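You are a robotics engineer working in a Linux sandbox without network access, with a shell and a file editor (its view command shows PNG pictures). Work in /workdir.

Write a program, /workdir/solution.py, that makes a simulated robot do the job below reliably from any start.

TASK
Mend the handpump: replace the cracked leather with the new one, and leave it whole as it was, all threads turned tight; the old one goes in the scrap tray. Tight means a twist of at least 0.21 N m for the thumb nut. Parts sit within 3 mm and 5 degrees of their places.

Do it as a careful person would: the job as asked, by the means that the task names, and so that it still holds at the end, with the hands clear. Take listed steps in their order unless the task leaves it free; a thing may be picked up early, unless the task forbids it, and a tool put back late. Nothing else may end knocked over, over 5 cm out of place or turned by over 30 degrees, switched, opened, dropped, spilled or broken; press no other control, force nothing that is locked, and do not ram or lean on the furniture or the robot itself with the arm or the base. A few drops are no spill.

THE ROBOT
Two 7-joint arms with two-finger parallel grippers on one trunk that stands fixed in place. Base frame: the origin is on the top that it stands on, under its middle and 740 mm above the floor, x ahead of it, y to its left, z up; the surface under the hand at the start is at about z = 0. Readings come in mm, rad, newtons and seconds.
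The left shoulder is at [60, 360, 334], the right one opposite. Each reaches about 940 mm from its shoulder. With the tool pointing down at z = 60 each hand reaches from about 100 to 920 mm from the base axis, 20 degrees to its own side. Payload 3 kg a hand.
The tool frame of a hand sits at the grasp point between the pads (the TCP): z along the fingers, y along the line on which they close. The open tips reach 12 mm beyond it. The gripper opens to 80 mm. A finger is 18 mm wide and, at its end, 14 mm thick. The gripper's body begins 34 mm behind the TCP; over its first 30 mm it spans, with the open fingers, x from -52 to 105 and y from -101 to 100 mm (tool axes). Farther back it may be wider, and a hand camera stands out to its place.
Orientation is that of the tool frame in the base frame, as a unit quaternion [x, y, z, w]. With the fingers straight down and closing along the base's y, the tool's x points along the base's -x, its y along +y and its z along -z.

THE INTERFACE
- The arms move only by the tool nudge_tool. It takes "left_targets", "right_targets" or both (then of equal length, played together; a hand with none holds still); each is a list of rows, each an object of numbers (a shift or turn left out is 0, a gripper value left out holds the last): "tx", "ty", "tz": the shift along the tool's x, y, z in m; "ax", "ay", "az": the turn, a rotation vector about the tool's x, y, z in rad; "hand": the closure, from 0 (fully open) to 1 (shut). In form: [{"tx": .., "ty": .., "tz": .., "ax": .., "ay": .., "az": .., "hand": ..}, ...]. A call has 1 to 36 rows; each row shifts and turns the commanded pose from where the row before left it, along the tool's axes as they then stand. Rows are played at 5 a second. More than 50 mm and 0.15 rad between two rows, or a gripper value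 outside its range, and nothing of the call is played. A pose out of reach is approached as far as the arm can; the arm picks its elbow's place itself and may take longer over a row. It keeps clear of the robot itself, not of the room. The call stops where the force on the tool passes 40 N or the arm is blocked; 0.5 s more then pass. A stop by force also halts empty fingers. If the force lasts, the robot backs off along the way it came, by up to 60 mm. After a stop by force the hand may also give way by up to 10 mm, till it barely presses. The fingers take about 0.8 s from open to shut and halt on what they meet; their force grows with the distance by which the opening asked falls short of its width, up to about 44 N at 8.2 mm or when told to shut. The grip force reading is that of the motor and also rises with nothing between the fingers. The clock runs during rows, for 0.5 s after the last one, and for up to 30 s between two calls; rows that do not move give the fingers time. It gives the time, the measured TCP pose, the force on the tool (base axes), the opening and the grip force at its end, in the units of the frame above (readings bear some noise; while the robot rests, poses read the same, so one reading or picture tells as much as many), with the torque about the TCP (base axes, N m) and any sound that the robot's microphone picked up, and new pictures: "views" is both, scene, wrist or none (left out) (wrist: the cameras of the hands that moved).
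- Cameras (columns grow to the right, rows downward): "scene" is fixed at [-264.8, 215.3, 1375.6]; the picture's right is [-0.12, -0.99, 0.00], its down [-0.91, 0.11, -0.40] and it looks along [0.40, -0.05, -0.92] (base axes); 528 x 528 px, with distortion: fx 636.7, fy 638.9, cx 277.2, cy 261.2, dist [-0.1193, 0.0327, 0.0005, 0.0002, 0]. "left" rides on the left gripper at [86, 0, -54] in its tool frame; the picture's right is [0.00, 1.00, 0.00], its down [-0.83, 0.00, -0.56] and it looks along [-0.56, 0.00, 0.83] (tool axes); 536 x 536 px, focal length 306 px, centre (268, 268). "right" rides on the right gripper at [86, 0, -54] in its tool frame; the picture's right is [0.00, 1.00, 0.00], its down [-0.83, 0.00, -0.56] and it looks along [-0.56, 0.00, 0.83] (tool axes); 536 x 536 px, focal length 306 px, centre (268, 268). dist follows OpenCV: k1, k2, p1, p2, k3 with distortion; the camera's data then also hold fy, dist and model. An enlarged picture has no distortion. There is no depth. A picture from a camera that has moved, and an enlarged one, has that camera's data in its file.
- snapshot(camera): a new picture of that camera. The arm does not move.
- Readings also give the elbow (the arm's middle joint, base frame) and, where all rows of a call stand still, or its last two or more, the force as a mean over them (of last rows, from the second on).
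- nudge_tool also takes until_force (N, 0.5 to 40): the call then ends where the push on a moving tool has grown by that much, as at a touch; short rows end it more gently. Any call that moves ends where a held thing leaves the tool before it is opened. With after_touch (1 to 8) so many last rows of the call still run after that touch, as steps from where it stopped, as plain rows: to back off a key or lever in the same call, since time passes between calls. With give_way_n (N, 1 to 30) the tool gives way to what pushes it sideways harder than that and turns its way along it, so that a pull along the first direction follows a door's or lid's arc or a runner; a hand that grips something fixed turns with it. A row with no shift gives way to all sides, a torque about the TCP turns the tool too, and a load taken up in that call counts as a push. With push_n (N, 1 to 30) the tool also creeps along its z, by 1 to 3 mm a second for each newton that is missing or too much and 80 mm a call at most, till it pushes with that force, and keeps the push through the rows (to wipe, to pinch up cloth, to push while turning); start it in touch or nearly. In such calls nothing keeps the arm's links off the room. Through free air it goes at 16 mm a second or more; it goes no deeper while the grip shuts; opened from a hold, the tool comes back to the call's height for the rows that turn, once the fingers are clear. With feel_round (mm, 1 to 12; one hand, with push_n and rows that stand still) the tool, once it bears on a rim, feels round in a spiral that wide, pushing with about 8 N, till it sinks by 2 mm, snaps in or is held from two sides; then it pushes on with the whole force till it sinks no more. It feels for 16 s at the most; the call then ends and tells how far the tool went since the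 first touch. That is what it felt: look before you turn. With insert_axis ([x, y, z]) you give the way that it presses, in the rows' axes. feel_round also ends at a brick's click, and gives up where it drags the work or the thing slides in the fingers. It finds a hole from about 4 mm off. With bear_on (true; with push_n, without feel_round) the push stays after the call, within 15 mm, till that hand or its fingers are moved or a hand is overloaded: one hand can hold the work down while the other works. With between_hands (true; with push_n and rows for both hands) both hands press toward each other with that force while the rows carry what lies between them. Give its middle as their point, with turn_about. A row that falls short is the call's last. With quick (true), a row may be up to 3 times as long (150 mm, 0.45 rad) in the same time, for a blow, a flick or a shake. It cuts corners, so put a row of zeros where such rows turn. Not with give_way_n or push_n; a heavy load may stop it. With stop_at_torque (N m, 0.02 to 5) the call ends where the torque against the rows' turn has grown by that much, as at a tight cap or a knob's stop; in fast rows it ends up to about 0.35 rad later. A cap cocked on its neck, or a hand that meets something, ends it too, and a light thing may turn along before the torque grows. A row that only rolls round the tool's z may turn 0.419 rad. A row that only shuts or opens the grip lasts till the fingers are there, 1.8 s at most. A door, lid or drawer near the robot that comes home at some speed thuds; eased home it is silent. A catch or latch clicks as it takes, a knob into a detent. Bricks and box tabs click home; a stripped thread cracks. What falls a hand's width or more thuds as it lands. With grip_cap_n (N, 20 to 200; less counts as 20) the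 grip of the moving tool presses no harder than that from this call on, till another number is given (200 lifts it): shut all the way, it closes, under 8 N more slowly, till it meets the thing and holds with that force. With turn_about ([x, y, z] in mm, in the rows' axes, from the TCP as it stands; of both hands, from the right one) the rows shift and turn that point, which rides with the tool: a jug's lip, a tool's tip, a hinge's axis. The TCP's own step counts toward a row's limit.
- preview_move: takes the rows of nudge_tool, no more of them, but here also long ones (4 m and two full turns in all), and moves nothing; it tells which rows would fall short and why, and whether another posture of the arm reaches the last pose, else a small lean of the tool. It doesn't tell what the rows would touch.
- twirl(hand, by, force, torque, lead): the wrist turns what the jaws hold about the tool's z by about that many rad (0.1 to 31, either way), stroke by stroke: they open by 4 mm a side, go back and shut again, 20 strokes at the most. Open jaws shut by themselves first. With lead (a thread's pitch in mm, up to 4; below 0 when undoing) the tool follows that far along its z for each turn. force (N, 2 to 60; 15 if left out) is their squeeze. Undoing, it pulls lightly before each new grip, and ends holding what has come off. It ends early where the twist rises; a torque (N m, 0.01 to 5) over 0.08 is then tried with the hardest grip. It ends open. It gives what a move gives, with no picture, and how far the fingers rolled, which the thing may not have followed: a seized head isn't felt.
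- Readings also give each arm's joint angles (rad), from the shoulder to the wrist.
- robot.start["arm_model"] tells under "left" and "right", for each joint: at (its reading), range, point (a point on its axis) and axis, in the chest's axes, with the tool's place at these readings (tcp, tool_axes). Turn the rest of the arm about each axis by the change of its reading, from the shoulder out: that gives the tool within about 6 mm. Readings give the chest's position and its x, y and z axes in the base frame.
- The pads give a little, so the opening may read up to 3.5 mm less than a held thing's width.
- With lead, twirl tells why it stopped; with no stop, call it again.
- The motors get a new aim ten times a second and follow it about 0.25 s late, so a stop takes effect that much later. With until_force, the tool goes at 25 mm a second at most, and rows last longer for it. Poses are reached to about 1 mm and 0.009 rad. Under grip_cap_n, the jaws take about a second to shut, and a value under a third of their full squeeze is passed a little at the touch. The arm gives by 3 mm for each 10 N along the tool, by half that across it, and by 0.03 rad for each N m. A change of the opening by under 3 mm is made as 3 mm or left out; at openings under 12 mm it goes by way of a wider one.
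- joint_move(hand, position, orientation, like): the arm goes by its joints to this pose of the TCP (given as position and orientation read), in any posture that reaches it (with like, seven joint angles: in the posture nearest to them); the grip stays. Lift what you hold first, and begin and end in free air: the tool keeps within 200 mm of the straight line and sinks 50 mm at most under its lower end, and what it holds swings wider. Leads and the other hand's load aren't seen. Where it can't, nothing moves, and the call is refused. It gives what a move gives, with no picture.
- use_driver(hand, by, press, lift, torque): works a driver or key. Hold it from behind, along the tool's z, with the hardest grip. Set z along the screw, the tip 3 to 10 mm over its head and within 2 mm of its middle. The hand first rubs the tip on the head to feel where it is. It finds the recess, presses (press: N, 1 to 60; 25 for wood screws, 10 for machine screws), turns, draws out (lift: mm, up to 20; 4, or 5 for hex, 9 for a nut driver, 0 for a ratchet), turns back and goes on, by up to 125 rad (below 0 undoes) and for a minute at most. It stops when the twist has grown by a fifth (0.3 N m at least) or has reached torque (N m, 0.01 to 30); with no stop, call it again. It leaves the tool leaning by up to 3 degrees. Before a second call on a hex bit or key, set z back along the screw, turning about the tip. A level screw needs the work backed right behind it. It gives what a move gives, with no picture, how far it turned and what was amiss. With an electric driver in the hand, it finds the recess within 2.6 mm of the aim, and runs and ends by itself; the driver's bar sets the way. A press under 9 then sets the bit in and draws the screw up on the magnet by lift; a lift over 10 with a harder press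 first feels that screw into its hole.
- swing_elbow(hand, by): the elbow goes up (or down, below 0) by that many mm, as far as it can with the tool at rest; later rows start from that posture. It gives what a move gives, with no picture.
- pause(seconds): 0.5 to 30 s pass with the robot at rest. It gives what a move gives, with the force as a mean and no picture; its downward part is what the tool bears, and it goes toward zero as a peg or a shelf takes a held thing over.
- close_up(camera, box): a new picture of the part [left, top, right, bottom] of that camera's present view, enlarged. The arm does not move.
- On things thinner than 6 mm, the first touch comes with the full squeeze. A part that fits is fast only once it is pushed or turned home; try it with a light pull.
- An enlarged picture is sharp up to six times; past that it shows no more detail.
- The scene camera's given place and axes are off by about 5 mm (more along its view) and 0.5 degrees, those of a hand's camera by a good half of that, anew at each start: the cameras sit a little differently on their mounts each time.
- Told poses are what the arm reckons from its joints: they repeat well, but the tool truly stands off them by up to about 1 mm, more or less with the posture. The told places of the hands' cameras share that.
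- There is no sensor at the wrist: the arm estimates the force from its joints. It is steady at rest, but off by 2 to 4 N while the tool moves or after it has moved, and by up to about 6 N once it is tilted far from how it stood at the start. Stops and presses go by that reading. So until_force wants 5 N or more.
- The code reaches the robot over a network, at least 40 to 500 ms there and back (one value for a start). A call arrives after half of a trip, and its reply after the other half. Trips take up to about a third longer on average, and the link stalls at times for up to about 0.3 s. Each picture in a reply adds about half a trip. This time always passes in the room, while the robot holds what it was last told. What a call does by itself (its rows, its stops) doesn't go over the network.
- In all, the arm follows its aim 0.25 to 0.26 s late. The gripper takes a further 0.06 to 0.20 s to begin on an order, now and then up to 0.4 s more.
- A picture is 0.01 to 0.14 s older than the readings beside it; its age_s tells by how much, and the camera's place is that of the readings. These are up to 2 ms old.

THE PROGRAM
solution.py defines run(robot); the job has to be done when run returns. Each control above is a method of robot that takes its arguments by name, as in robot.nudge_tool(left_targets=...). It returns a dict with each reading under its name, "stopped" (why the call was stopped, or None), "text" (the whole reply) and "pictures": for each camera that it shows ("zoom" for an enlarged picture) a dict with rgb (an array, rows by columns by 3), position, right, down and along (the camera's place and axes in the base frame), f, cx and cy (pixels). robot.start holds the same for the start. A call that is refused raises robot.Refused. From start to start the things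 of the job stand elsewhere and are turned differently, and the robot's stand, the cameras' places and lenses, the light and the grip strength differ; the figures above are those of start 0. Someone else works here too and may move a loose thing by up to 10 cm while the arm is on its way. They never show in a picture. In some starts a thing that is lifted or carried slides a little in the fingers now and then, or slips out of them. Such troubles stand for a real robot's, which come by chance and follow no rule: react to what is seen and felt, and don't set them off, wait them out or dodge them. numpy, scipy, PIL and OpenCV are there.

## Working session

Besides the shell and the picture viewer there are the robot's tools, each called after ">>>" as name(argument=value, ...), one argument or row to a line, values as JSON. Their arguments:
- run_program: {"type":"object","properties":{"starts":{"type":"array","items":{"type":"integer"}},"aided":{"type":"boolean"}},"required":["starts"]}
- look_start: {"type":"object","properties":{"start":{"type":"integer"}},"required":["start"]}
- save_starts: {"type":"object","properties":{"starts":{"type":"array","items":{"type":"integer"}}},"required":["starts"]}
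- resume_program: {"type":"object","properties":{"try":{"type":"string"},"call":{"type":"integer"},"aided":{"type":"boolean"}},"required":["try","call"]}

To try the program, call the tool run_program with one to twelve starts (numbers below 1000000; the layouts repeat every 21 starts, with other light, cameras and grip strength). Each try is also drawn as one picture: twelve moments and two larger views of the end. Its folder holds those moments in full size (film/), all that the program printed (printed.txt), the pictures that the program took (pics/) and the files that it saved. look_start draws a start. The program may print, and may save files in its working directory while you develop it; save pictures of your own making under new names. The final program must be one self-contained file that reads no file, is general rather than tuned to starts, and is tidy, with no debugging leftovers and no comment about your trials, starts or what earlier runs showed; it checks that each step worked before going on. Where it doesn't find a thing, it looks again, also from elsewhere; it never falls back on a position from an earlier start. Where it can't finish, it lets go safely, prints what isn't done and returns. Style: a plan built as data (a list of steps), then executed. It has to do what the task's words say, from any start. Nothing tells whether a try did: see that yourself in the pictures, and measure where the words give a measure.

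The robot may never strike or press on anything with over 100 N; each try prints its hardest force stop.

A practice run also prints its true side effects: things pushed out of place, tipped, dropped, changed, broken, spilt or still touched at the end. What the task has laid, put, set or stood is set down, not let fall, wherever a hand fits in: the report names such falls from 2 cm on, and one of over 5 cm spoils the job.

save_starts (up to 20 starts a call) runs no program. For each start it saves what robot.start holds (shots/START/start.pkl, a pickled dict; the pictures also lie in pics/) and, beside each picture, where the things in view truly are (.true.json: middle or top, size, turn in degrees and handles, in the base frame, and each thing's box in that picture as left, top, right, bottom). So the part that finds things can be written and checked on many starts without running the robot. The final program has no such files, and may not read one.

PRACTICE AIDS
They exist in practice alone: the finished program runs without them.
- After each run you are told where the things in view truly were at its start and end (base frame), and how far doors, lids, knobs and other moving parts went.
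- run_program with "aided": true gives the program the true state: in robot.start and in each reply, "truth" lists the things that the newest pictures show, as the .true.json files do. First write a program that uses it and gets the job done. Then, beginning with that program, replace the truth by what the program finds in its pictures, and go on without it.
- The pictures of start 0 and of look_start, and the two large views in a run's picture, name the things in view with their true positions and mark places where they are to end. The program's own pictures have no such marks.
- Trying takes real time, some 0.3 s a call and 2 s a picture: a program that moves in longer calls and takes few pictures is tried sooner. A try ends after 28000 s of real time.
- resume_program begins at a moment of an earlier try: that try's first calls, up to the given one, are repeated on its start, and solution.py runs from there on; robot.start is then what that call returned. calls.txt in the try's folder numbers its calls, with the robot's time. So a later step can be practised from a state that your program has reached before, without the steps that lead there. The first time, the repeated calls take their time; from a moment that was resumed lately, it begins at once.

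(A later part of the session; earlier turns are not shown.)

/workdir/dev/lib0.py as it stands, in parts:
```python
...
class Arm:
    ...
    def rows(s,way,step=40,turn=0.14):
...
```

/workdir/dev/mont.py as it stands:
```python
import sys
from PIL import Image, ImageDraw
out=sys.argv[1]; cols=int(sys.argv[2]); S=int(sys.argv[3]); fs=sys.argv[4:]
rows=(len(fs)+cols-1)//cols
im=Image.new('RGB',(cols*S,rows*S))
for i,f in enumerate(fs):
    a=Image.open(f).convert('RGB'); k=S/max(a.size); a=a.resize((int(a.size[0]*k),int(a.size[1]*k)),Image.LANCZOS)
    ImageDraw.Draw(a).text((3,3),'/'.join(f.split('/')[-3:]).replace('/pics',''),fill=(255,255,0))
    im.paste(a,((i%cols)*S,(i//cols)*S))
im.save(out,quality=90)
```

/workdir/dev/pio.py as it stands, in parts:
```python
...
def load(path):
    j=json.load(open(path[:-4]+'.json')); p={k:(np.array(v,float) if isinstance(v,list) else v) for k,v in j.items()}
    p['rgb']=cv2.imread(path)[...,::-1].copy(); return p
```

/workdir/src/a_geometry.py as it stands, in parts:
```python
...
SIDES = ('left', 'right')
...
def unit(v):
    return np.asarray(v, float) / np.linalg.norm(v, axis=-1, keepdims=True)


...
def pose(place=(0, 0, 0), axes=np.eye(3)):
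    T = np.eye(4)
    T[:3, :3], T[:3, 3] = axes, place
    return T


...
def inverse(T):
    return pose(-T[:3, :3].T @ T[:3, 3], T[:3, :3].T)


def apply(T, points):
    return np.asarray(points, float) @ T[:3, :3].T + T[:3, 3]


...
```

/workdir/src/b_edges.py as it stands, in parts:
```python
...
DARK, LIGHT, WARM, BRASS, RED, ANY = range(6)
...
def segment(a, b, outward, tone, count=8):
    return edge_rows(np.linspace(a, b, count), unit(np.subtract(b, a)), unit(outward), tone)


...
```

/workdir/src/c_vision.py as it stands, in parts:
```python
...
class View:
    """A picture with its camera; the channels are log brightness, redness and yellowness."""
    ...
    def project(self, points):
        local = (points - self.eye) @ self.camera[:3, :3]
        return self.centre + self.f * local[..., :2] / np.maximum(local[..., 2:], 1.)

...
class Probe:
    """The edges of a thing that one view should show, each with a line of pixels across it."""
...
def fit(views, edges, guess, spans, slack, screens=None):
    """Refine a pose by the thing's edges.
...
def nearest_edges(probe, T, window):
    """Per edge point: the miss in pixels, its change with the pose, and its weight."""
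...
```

View /workdir/dev/v.jpg

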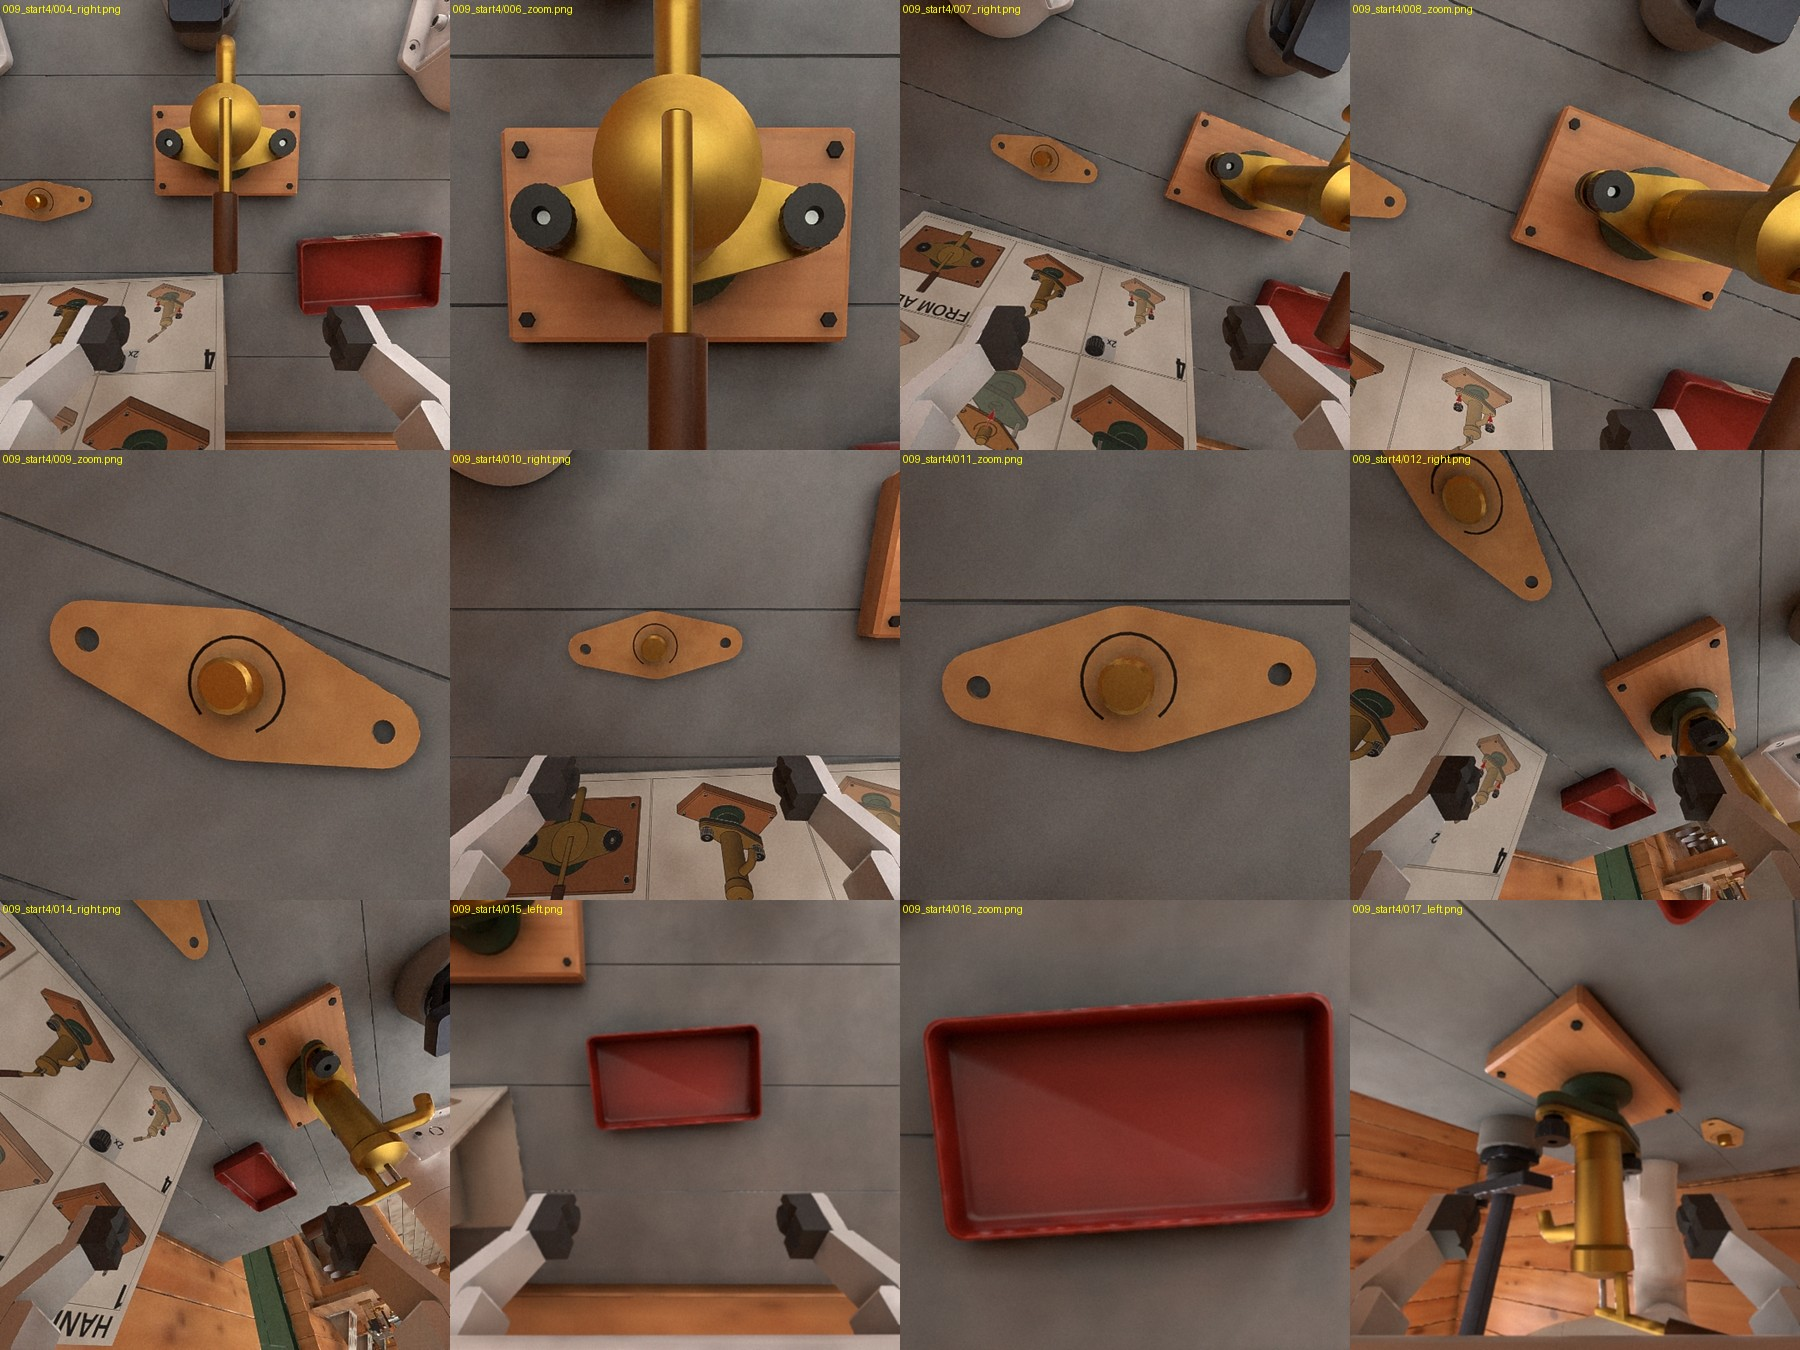

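```bash
cd /workdir; cat > dev/fingercal.py <<'E'
import sys,pickle,glob; sys.path.insert(0,'dev')
exec(open('src/a_geometry.py').read()); exec(open('src/b_edges.py').read()); exec(open('src/c_vision.py').read())
np.set_printoptions(precision=2,suppress=True,linewidth=200)
data=[]
for i in range(40):
    s=pickle.load(open(f'shots/{i}/start.pkl','rb'))
    for side in SIDES:
        T=pose(s[side+'_position'],Rotation.from_quat(s[side+'_orientation']).as_matrix())
        data.append((View(s['pictures'][side]),T,s[side+'_gripper_width'],s['pictures'][side]['f']))
ims=[]
for k in (2,5,11,20):
    v,T,w,_=data[k]
    im=cv2.resize(v.rgb[340:536,0:200,::-1].astype(np.uint8),None,fx=4,fy=4,interpolation=cv2.INTER_CUBIC)
    ims.append(np.clip(255*(im/255.)**.6,0,255).astype(np.uint8))
cv2.imwrite('dev/v.jpg',np.vstack([np.hstack(ims[:2]),np.hstack(ims[2:])]))
E
python3 dev/fingercal.py
```

```text
(no output)
```

View /workdir/dev/v.jpg

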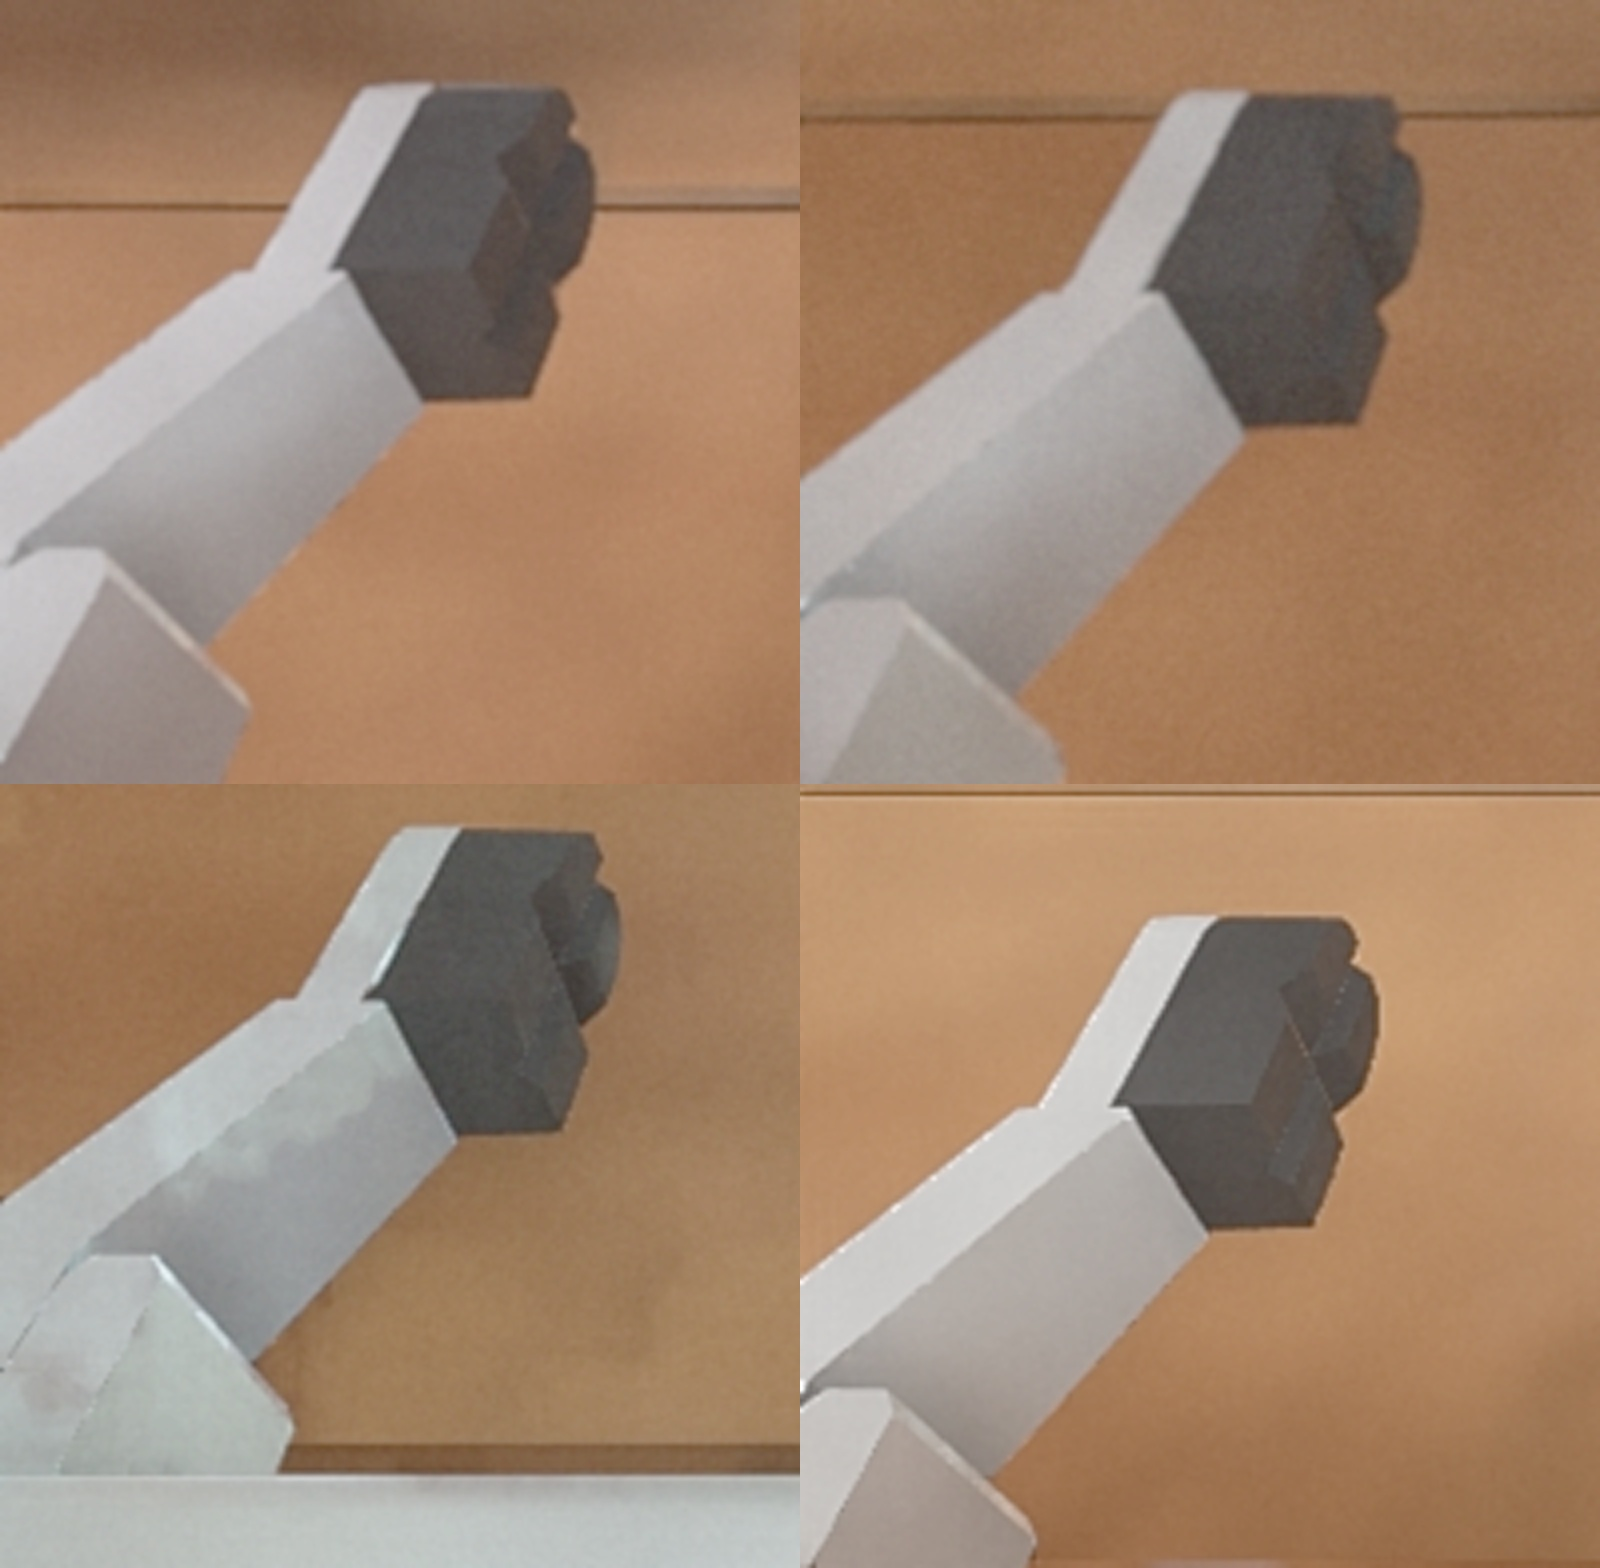

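```bash
cd /workdir; cat > dev/fingercal.py <<'E'
import sys,pickle,glob; sys.path.insert(0,'dev')
exec(open('src/a_geometry.py').read()); exec(open('src/b_edges.py').read()); exec(open('src/c_vision.py').read())
np.set_printoptions(precision=2,suppress=True,linewidth=200)
data=[]
for i in range(40):
    s=pickle.load(open(f'shots/{i}/start.pkl','rb'))
    for side in SIDES:
        T=pose(s[side+'_position'],Rotation.from_quat(s[side+'_orientation']).as_matrix())
        data.append((View(s['pictures'][side]),T,s[side+'_gripper_width'],s['pictures'][side]['f']))
print(sorted(set(round(d[3]) for d in data)))
def fe(P,w=80):
    Z1,Z0,Y1,Y2,Y3,Y4,Y5,Y6=P; X=9
    out=[]; h=w/2
    for s in (1,-1):
        out+= [segment((X,s*(h+2.5),Z1),(X,s*(h+8),Z1),(1,0,1),ANY,8),
               segment((X,s*(h+Y1),6.5),(X,s*(h+Y2),-4.5),(0,s,0),DARK,12),
               segment((6,s*(h+Y3),-6.3),(-7,s*(h+Y4),-6.3),(0,s,0),DARK,12),
               segment((-X,s*(h+2),Z0),(-X,s*(h+8),Z0),(-1,0,-1),ANY,8),
               segment((X,s*(h+Y5),6.5),(X,s*(h+Y6),-4.5),(0,s,0),ANY,8)]
    return np.concatenate(out)
P=np.array([8.5,-6.3,9.8,9.8,10,9.5,15.5,15.5])
for it in range(4):
    R=[];ms=[];tot=[];Js=[]
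    for v,T,w,_ in data:
        f=fit([v],lambda e:fe(P),T,[7,7,7,0,0,0],[3,3,3,.3,.3,.3]); d=inverse(T)@f.pose
        R.append(np.r_[d[:3,3],Rotation.from_matrix(d[:3,:3]).as_rotvec(degrees=True),f.share])
        pr=Probe(v,lambda e:fe(P),f.pose); m,mv,wt=nearest_edges(pr,f.pose,.5); m[wt==0]=np.nan; ms.append(m)
        tot.append(m+mv@R[-1][:6])
    R=np.array(R); print(P,'mean',R.mean(0),'sd',R.std(0),'minshare',np.sort(R[:,6])[:5]); 
    t=np.nanmean(tot,0); t=t-np.nanmean((np.array(tot)-ms)+0*np.array(ms),0)+mv@R[:,:6].mean(0)
    v,T,w,_=data[0]; uv=lambda P:v.project(apply(T,fe(P)[:,:3])); rows=fe(P)
    al=unit(v.project(apply(T,rows[:,:3]+.2*rows[:,3:6]))-uv(P)); ac=al[:,::-1]*[1,-1]; ac*=np.sign(((v.project(apply(T,rows[:,:3]+.2*rows[:,6:9]))-uv(P))*ac).sum(1))[:,None]
    J=np.stack([((uv(P+.01*e)-uv(P))*ac).sum(1)/.01 for e in np.eye(len(P))],1)
    P=P+np.linalg.lstsq(J,t,rcond=None)[0]
print(np.nanmedian(ms,0).reshape(2,-1)); print('rms',np.sqrt(np.nanmean(np.square(ms),1)).round(2)); print(f.error); print(R[:10])
E
python3 dev/fingercal.py
```

```text
[306]
[ 8.5 -6.3  9.8  9.8 10.   9.5 15.5 15.5] mean [-1.75  0.18  1.27  0.03 -0.27 -0.02  1.  ] sd [2.78 2.14 3.08 0.14 0.1  0.11 0.02] minshare [0.86 1.   1.   1.   1.  ]
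[ 8.33 -6.13  9.04  9.14  8.33  8.32 14.18 14.27] mean [-0.1   0.19  0.05  0.04 -0.01  0.    1.  ] sd [2.73 2.09 3.03 0.15 0.09 0.12 0.  ] minshare [0.96 0.99 0.99 1.   1.  ]
[ 8.31 -6.14  8.97  9.07  8.29  8.28 14.1  14.19] mean [-0.    0.19 -0.    0.04  0.    0.    1.  ] sd [2.72 2.08 3.02 0.14 0.09 0.12 0.  ] minshare [0.96 0.99 0.99 1.   1.  ]
[ 8.31 -6.14  8.97  9.06  8.29  8.28 14.09 14.18] mean [ 0.    0.19 -0.    0.04  0.    0.    1.  ] sd [2.72 2.08 3.02 0.14 0.09 0.12 0.  ] minshare [0.96 0.99 0.99 1.   1.  ]
[[-0.12 -0.08  0.01  0.06  0.08  0.12  0.13 -0.08 -0.13 -0.09 -0.09 -0.04 -0.03 -0.04  0.    0.04  0.05  0.04  0.04  0.01  0.03  0.06  0.07  0.04  0.04  0.02  0.03  0.05  0.07  0.05  0.04  0.04
  -0.33 -0.26 -0.15 -0.07  0.    0.07  0.11  0.07 -0.15 -0.13 -0.12 -0.11 -0.09 -0.05 -0.07 -0.08]
 [-0.22 -0.16 -0.07 -0.04  0.03  0.08  0.1  -0.16  0.07  0.09  0.08  0.09  0.08  0.06  0.07  0.01  0.   -0.01 -0.04 -0.04 -0.05 -0.03 -0.07 -0.07 -0.07 -0.05 -0.05 -0.05 -0.05 -0.05 -0.05 -0.06
  -0.27 -0.18 -0.06  0.01  0.1   0.22  0.31  0.12  0.06  0.1   0.09  0.07  0.05  0.06  0.1   0.05]]
rms [0.18 0.74 0.22 0.17 0.2  0.26 0.21 0.19 0.32 0.22 0.2  0.2  0.34 0.28 0.22 0.27 0.2  0.2  0.24 0.29 0.24 0.18 0.21 0.23 0.24 0.24 0.24 0.26 0.28 0.18 0.18 0.33 0.19 0.25 0.21 0.16 0.2  0.29 0.21
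 0.27 0.23 0.21 0.23 0.25 0.27 0.25 0.22 0.23 0.18 0.17 0.25 0.26 0.21 0.25 0.23 0.28 0.2  0.3  0.22 0.18 0.22 0.15 0.27 0.26 0.21 0.2  0.2  0.25 0.21 0.22 0.25 0.22 0.18 0.27 0.25 0.23 0.22 0.38
 0.22 0.21]
[0.07 0.1  0.05 0.13 0.26 0.21]
[[-6.3   0.02  0.51  0.13 -0.04 -0.13  1.  ]
 [ 3.46  0.5  -6.56 -0.2  -0.18 -0.03  0.96]
 [ 1.04 -0.56 -0.8  -0.07  0.11 -0.02  1.  ]
 [-1.31  0.83  1.5   0.14 -0.01 -0.15  1.  ]
 [-0.2   3.11  3.06  0.13 -0.07 -0.15  1.  ]
 [ 4.44  3.71 -5.7   0.32  0.01 -0.32  1.  ]
 [-1.35 -2.61  2.18  0.08  0.05  0.09  1.  ]
 [ 1.05 -1.22 -1.41 -0.01 -0.06  0.03  1.  ]
 [ 3.78  1.94  1.57 -0.03  0.19  0.05  1.  ]
 [-2.19  0.89 -1.15 -0.16 -0.12  0.09  1.  ]]
```

```bash
cd /workdir; python3 dev/mont.py dev/v.jpg 6 320 $(for i in 1 2 3 5 6 9 13 15 16 17 18 19; do echo dev/keep/008_start$i/pics/002_left.png dev/keep/008_start$i/pics/002_right.png; done)
```

```text
(no output)
```

View /workdir/dev/v.jpg

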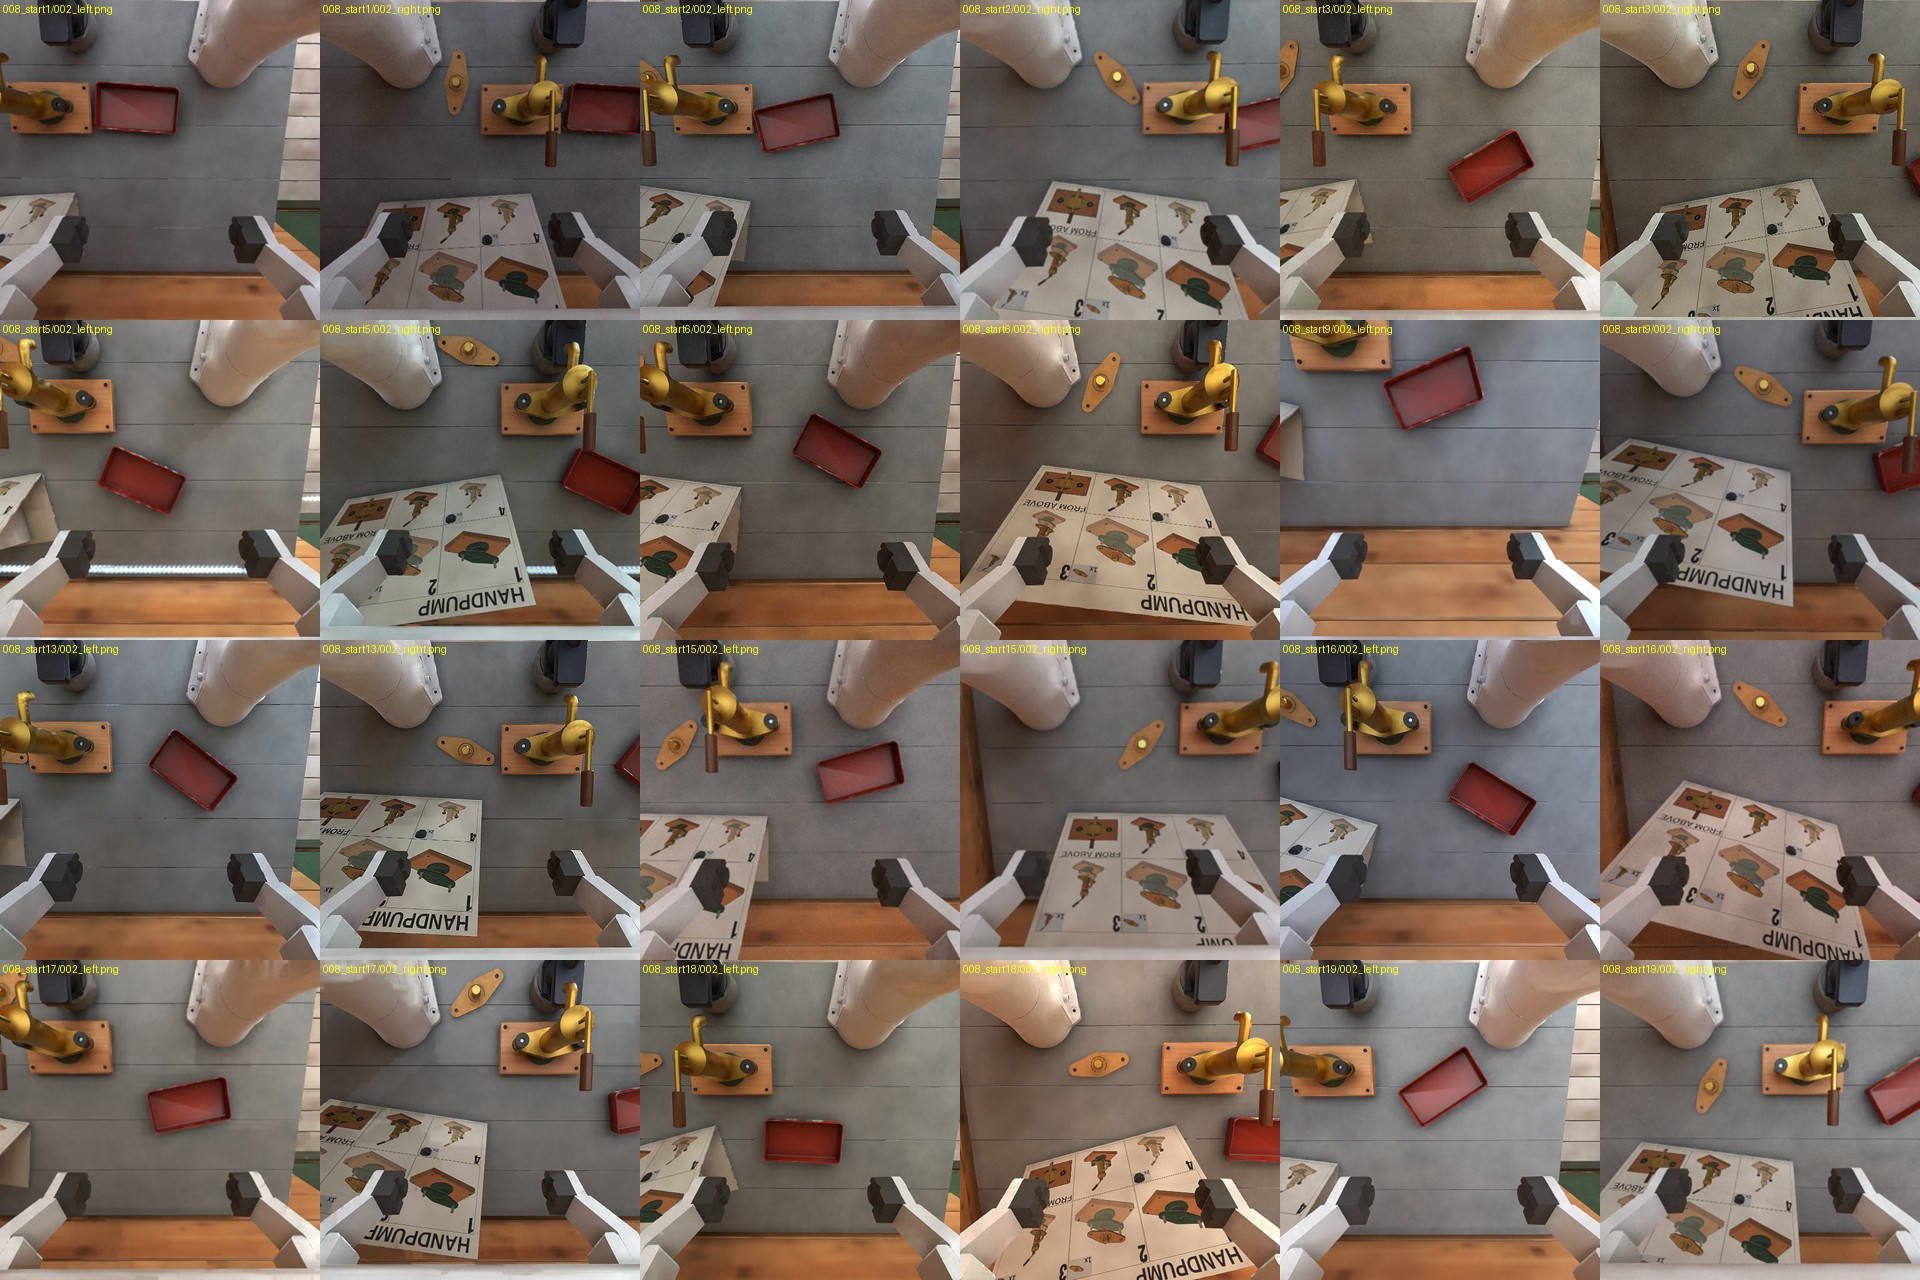

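```bash
cd /workdir; cat dev/keep/009_start4/pics/004_right.json; echo; cat dev/keep/009_start4/pics/006_zoom.json; echo; head -c 1500 dev/keep/009_start4/calls.txt; python3 - <<'E'
import pickle,numpy as np
L=pickle.load(open('/workdir/dev/keep/009_start4/log.pkl','rb'))
print(type(L),len(L)); 
x=L[3] if isinstance(L,list) else L
print(str(x)[:1800])
E
```

```text
{"position": [233.8, 30.4, 387.3], "right": [0.002, 1.0, -0.001], "down": [0.9874, -0.0018, 0.1582], "along": [0.1582, -0.0012, -0.9874], "f": 306.1, "cx": 268.0, "cy": 268.0, "age_s": 0.101}
{"position": [233.8, 30.1, 387.3], "right": [0.0028, 1.0, 0.0012], "down": [0.9871, -0.0029, 0.1598], "along": [0.1598, 0.0007, -0.9871], "f": 725.9, "cx": 270.4, "cy": 493.3, "age_s": 0.105}
1 1.6 s joint_move
2 3.1 s joint_move
3 4.0 s joint_move
4 5.8 s nudge_tool
5 6.0 s close_up
6 7.4 s nudge_tool
7 7.6 s close_up
8 7.8 s close_up
9 9.6 s nudge_tool
10 9.8 s close_up
11 12.5 s nudge_tool
12 14.0 s nudge_tool
13 16.0 s nudge_tool
14 16.2 s close_up
15 20.7 s nudge_toolTraceback (most recent call last):
  File "<stdin>", line 2, in <module>
FileNotFoundError: [Errno 2] No such file or directory: '/workdir/dev/keep/009_start4/log.pkl'
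```

```bash
cd /workdir; grep -v "^\[" dev/keep/009_start4/printed.txt | cut -c1-260 | head -20; cat shots/4/pics/000_scene.true.json | head -c 2500
```

```text
jm r t 1.6 p [ 289.8 -169.8  400.1] err [-0.2  0.2  0.1] rerr [ 0.09 -0.18 -0.14] az 179.9 F [0.  0.2 0.2] T [ 0.05  0.12 -0.04] w 79.9 0.1  []
jm r t 3.1 p [ 290.2 -170.3  400. ] err [ 0.2 -0.3  0. ] rerr [ 0.2  -0.04 -0.16] az 179.8 F [ 0.3  1.3 -1.3] T [-0.22  0.11  0.11] w 79.9 0.0  []
jm r t 4.0 p [ 289.7 -169.4  379.6] err [-0.3  0.6 -0.4] rerr [ 0.09  0.07 -0.14] az 179.9 F [-1.8  2.1 -0.2] T [-0.03 -0.14  0.25] w 79.9 0.1  []
 r t 5.8 p [289.1  29.8 300.5] err [-0.9 -0.2  0.5] rerr [-0.14  0.07 -0.09] az 179.9 F [-0.2  0.  -1. ] T [ 0.09  0.05 -0.12] w 79.9 0.1  []
 r t 7.4 p [ 279.8 -119.9  300.4] err [-0.2  0.1  0.4] rerr [ 0.31  0.17 -0.18] az -160.2 F [-0.1  1.1 -1.1] T [-0.03  0.32  0.05] w 79.9 0.1  []
 r t 9.6 p [ 289.2 -230.   149.9] err [-0.8  0.  -0.1] rerr [ 0.23 -0.08 -0.04] az 180.0 F [-0.2  0.8  0.4] T [-0.14 -0.18  0.03] w 79.9 0.1  []
 r t 12.5 p [ 253.9 -167.6  156.4] err [ 23.9 -37.6  -3.6] rerr [-14.88  12.54 -35.97] az -117.8 F [-1.4  0.9  1. ] T [-0.07 -0.12 -0.06] w 79.9 0.1  ['right hand out of reach, approached as far as the arm can: row 9 (row 9: joint 4 at its end (1 is at the sho
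 r t 14.0 p [ 293.4 -143.6  288.5] err [ 63.4 -13.6 -11.5] rerr [-15.05  12.72 -36.03] az -117.9 F [ 1.1  0.1 -0.7] T [0.15 0.14 0.03] w 79.9 0.0  []
 l t 16.0 p [420.  240.7 250.3] err [0.  0.7 0.3] rerr [0.05 0.18 0.22] az -179.8 F [ 0.4 -1.4  0.9] T [0.24 0.1  0.  ] w 79.9 0.0  []
 l t 20.7 p [260.4 150.4 169.9] err [ 0.4  0.4 -0.1] rerr [-0.21  0.21 -0.12] az 49.9 F [ 0.5 -0.6  1.4] T [0.26 0.13 0.05] w 79.9 0.0  []
{"time_s": 0.0, "things": [{"name": "new leather", "centre": [255.0, -247.0, 11.0], "size": [155.0, 60.0, 22.0], "yaw": -87.0, "tilt": 0, "foot_top_z": [0.0, 22.0], "box": [341, 304, 406, 329]}, {"name": "brass pump", "centre": [197.0, 30.0, 156.0], "size": [155.0, 180.0, 164.0], "yaw": -90.0, "tilt": 0, "foot_top_z": [74.0, 238.0], "box": [216, 256, 286, 357]}, {"name": "thumb nut", "centre": [186.0, 92.0, 89.0], "size": [28.0, 27.0, 21.0], "yaw": -90.0, "tilt": 0, "foot_top_z": [79.0, 100.0], "box": [215, 315, 229, 329]}, {"name": "thumb nut", "centre": [186.0, -32.0, 89.0], "size": [28.0, 27.0, 21.0], "yaw": -90.0, "tilt": 0, "foot_top_z": [79.0, 100.0], "box": [273, 320, 286, 335]}, {"name": "scrap", "top": [360.0, 238.0, 4.0], "size": [194.0, 104.0], "yaw": -86.0}, {"name": "pump leaflet", "centre": [475.0, -181.0, 133.0], "size": [420.0, 193.0, 265.0], "yaw": -88.0, "tilt": 0, "foot_top_z": [0.0, 265.0], "box": [263, 145, 463, 269]}, {"name": "scrap tray", "centre": [360.0, 238.0, 16.0], "size": [200.0, 110.0, 32.0], "yaw": -86.0, "tilt": 0, "foot_top_z": [0.0, 32.0], "box": [132, 232, 219, 279]}]}
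```

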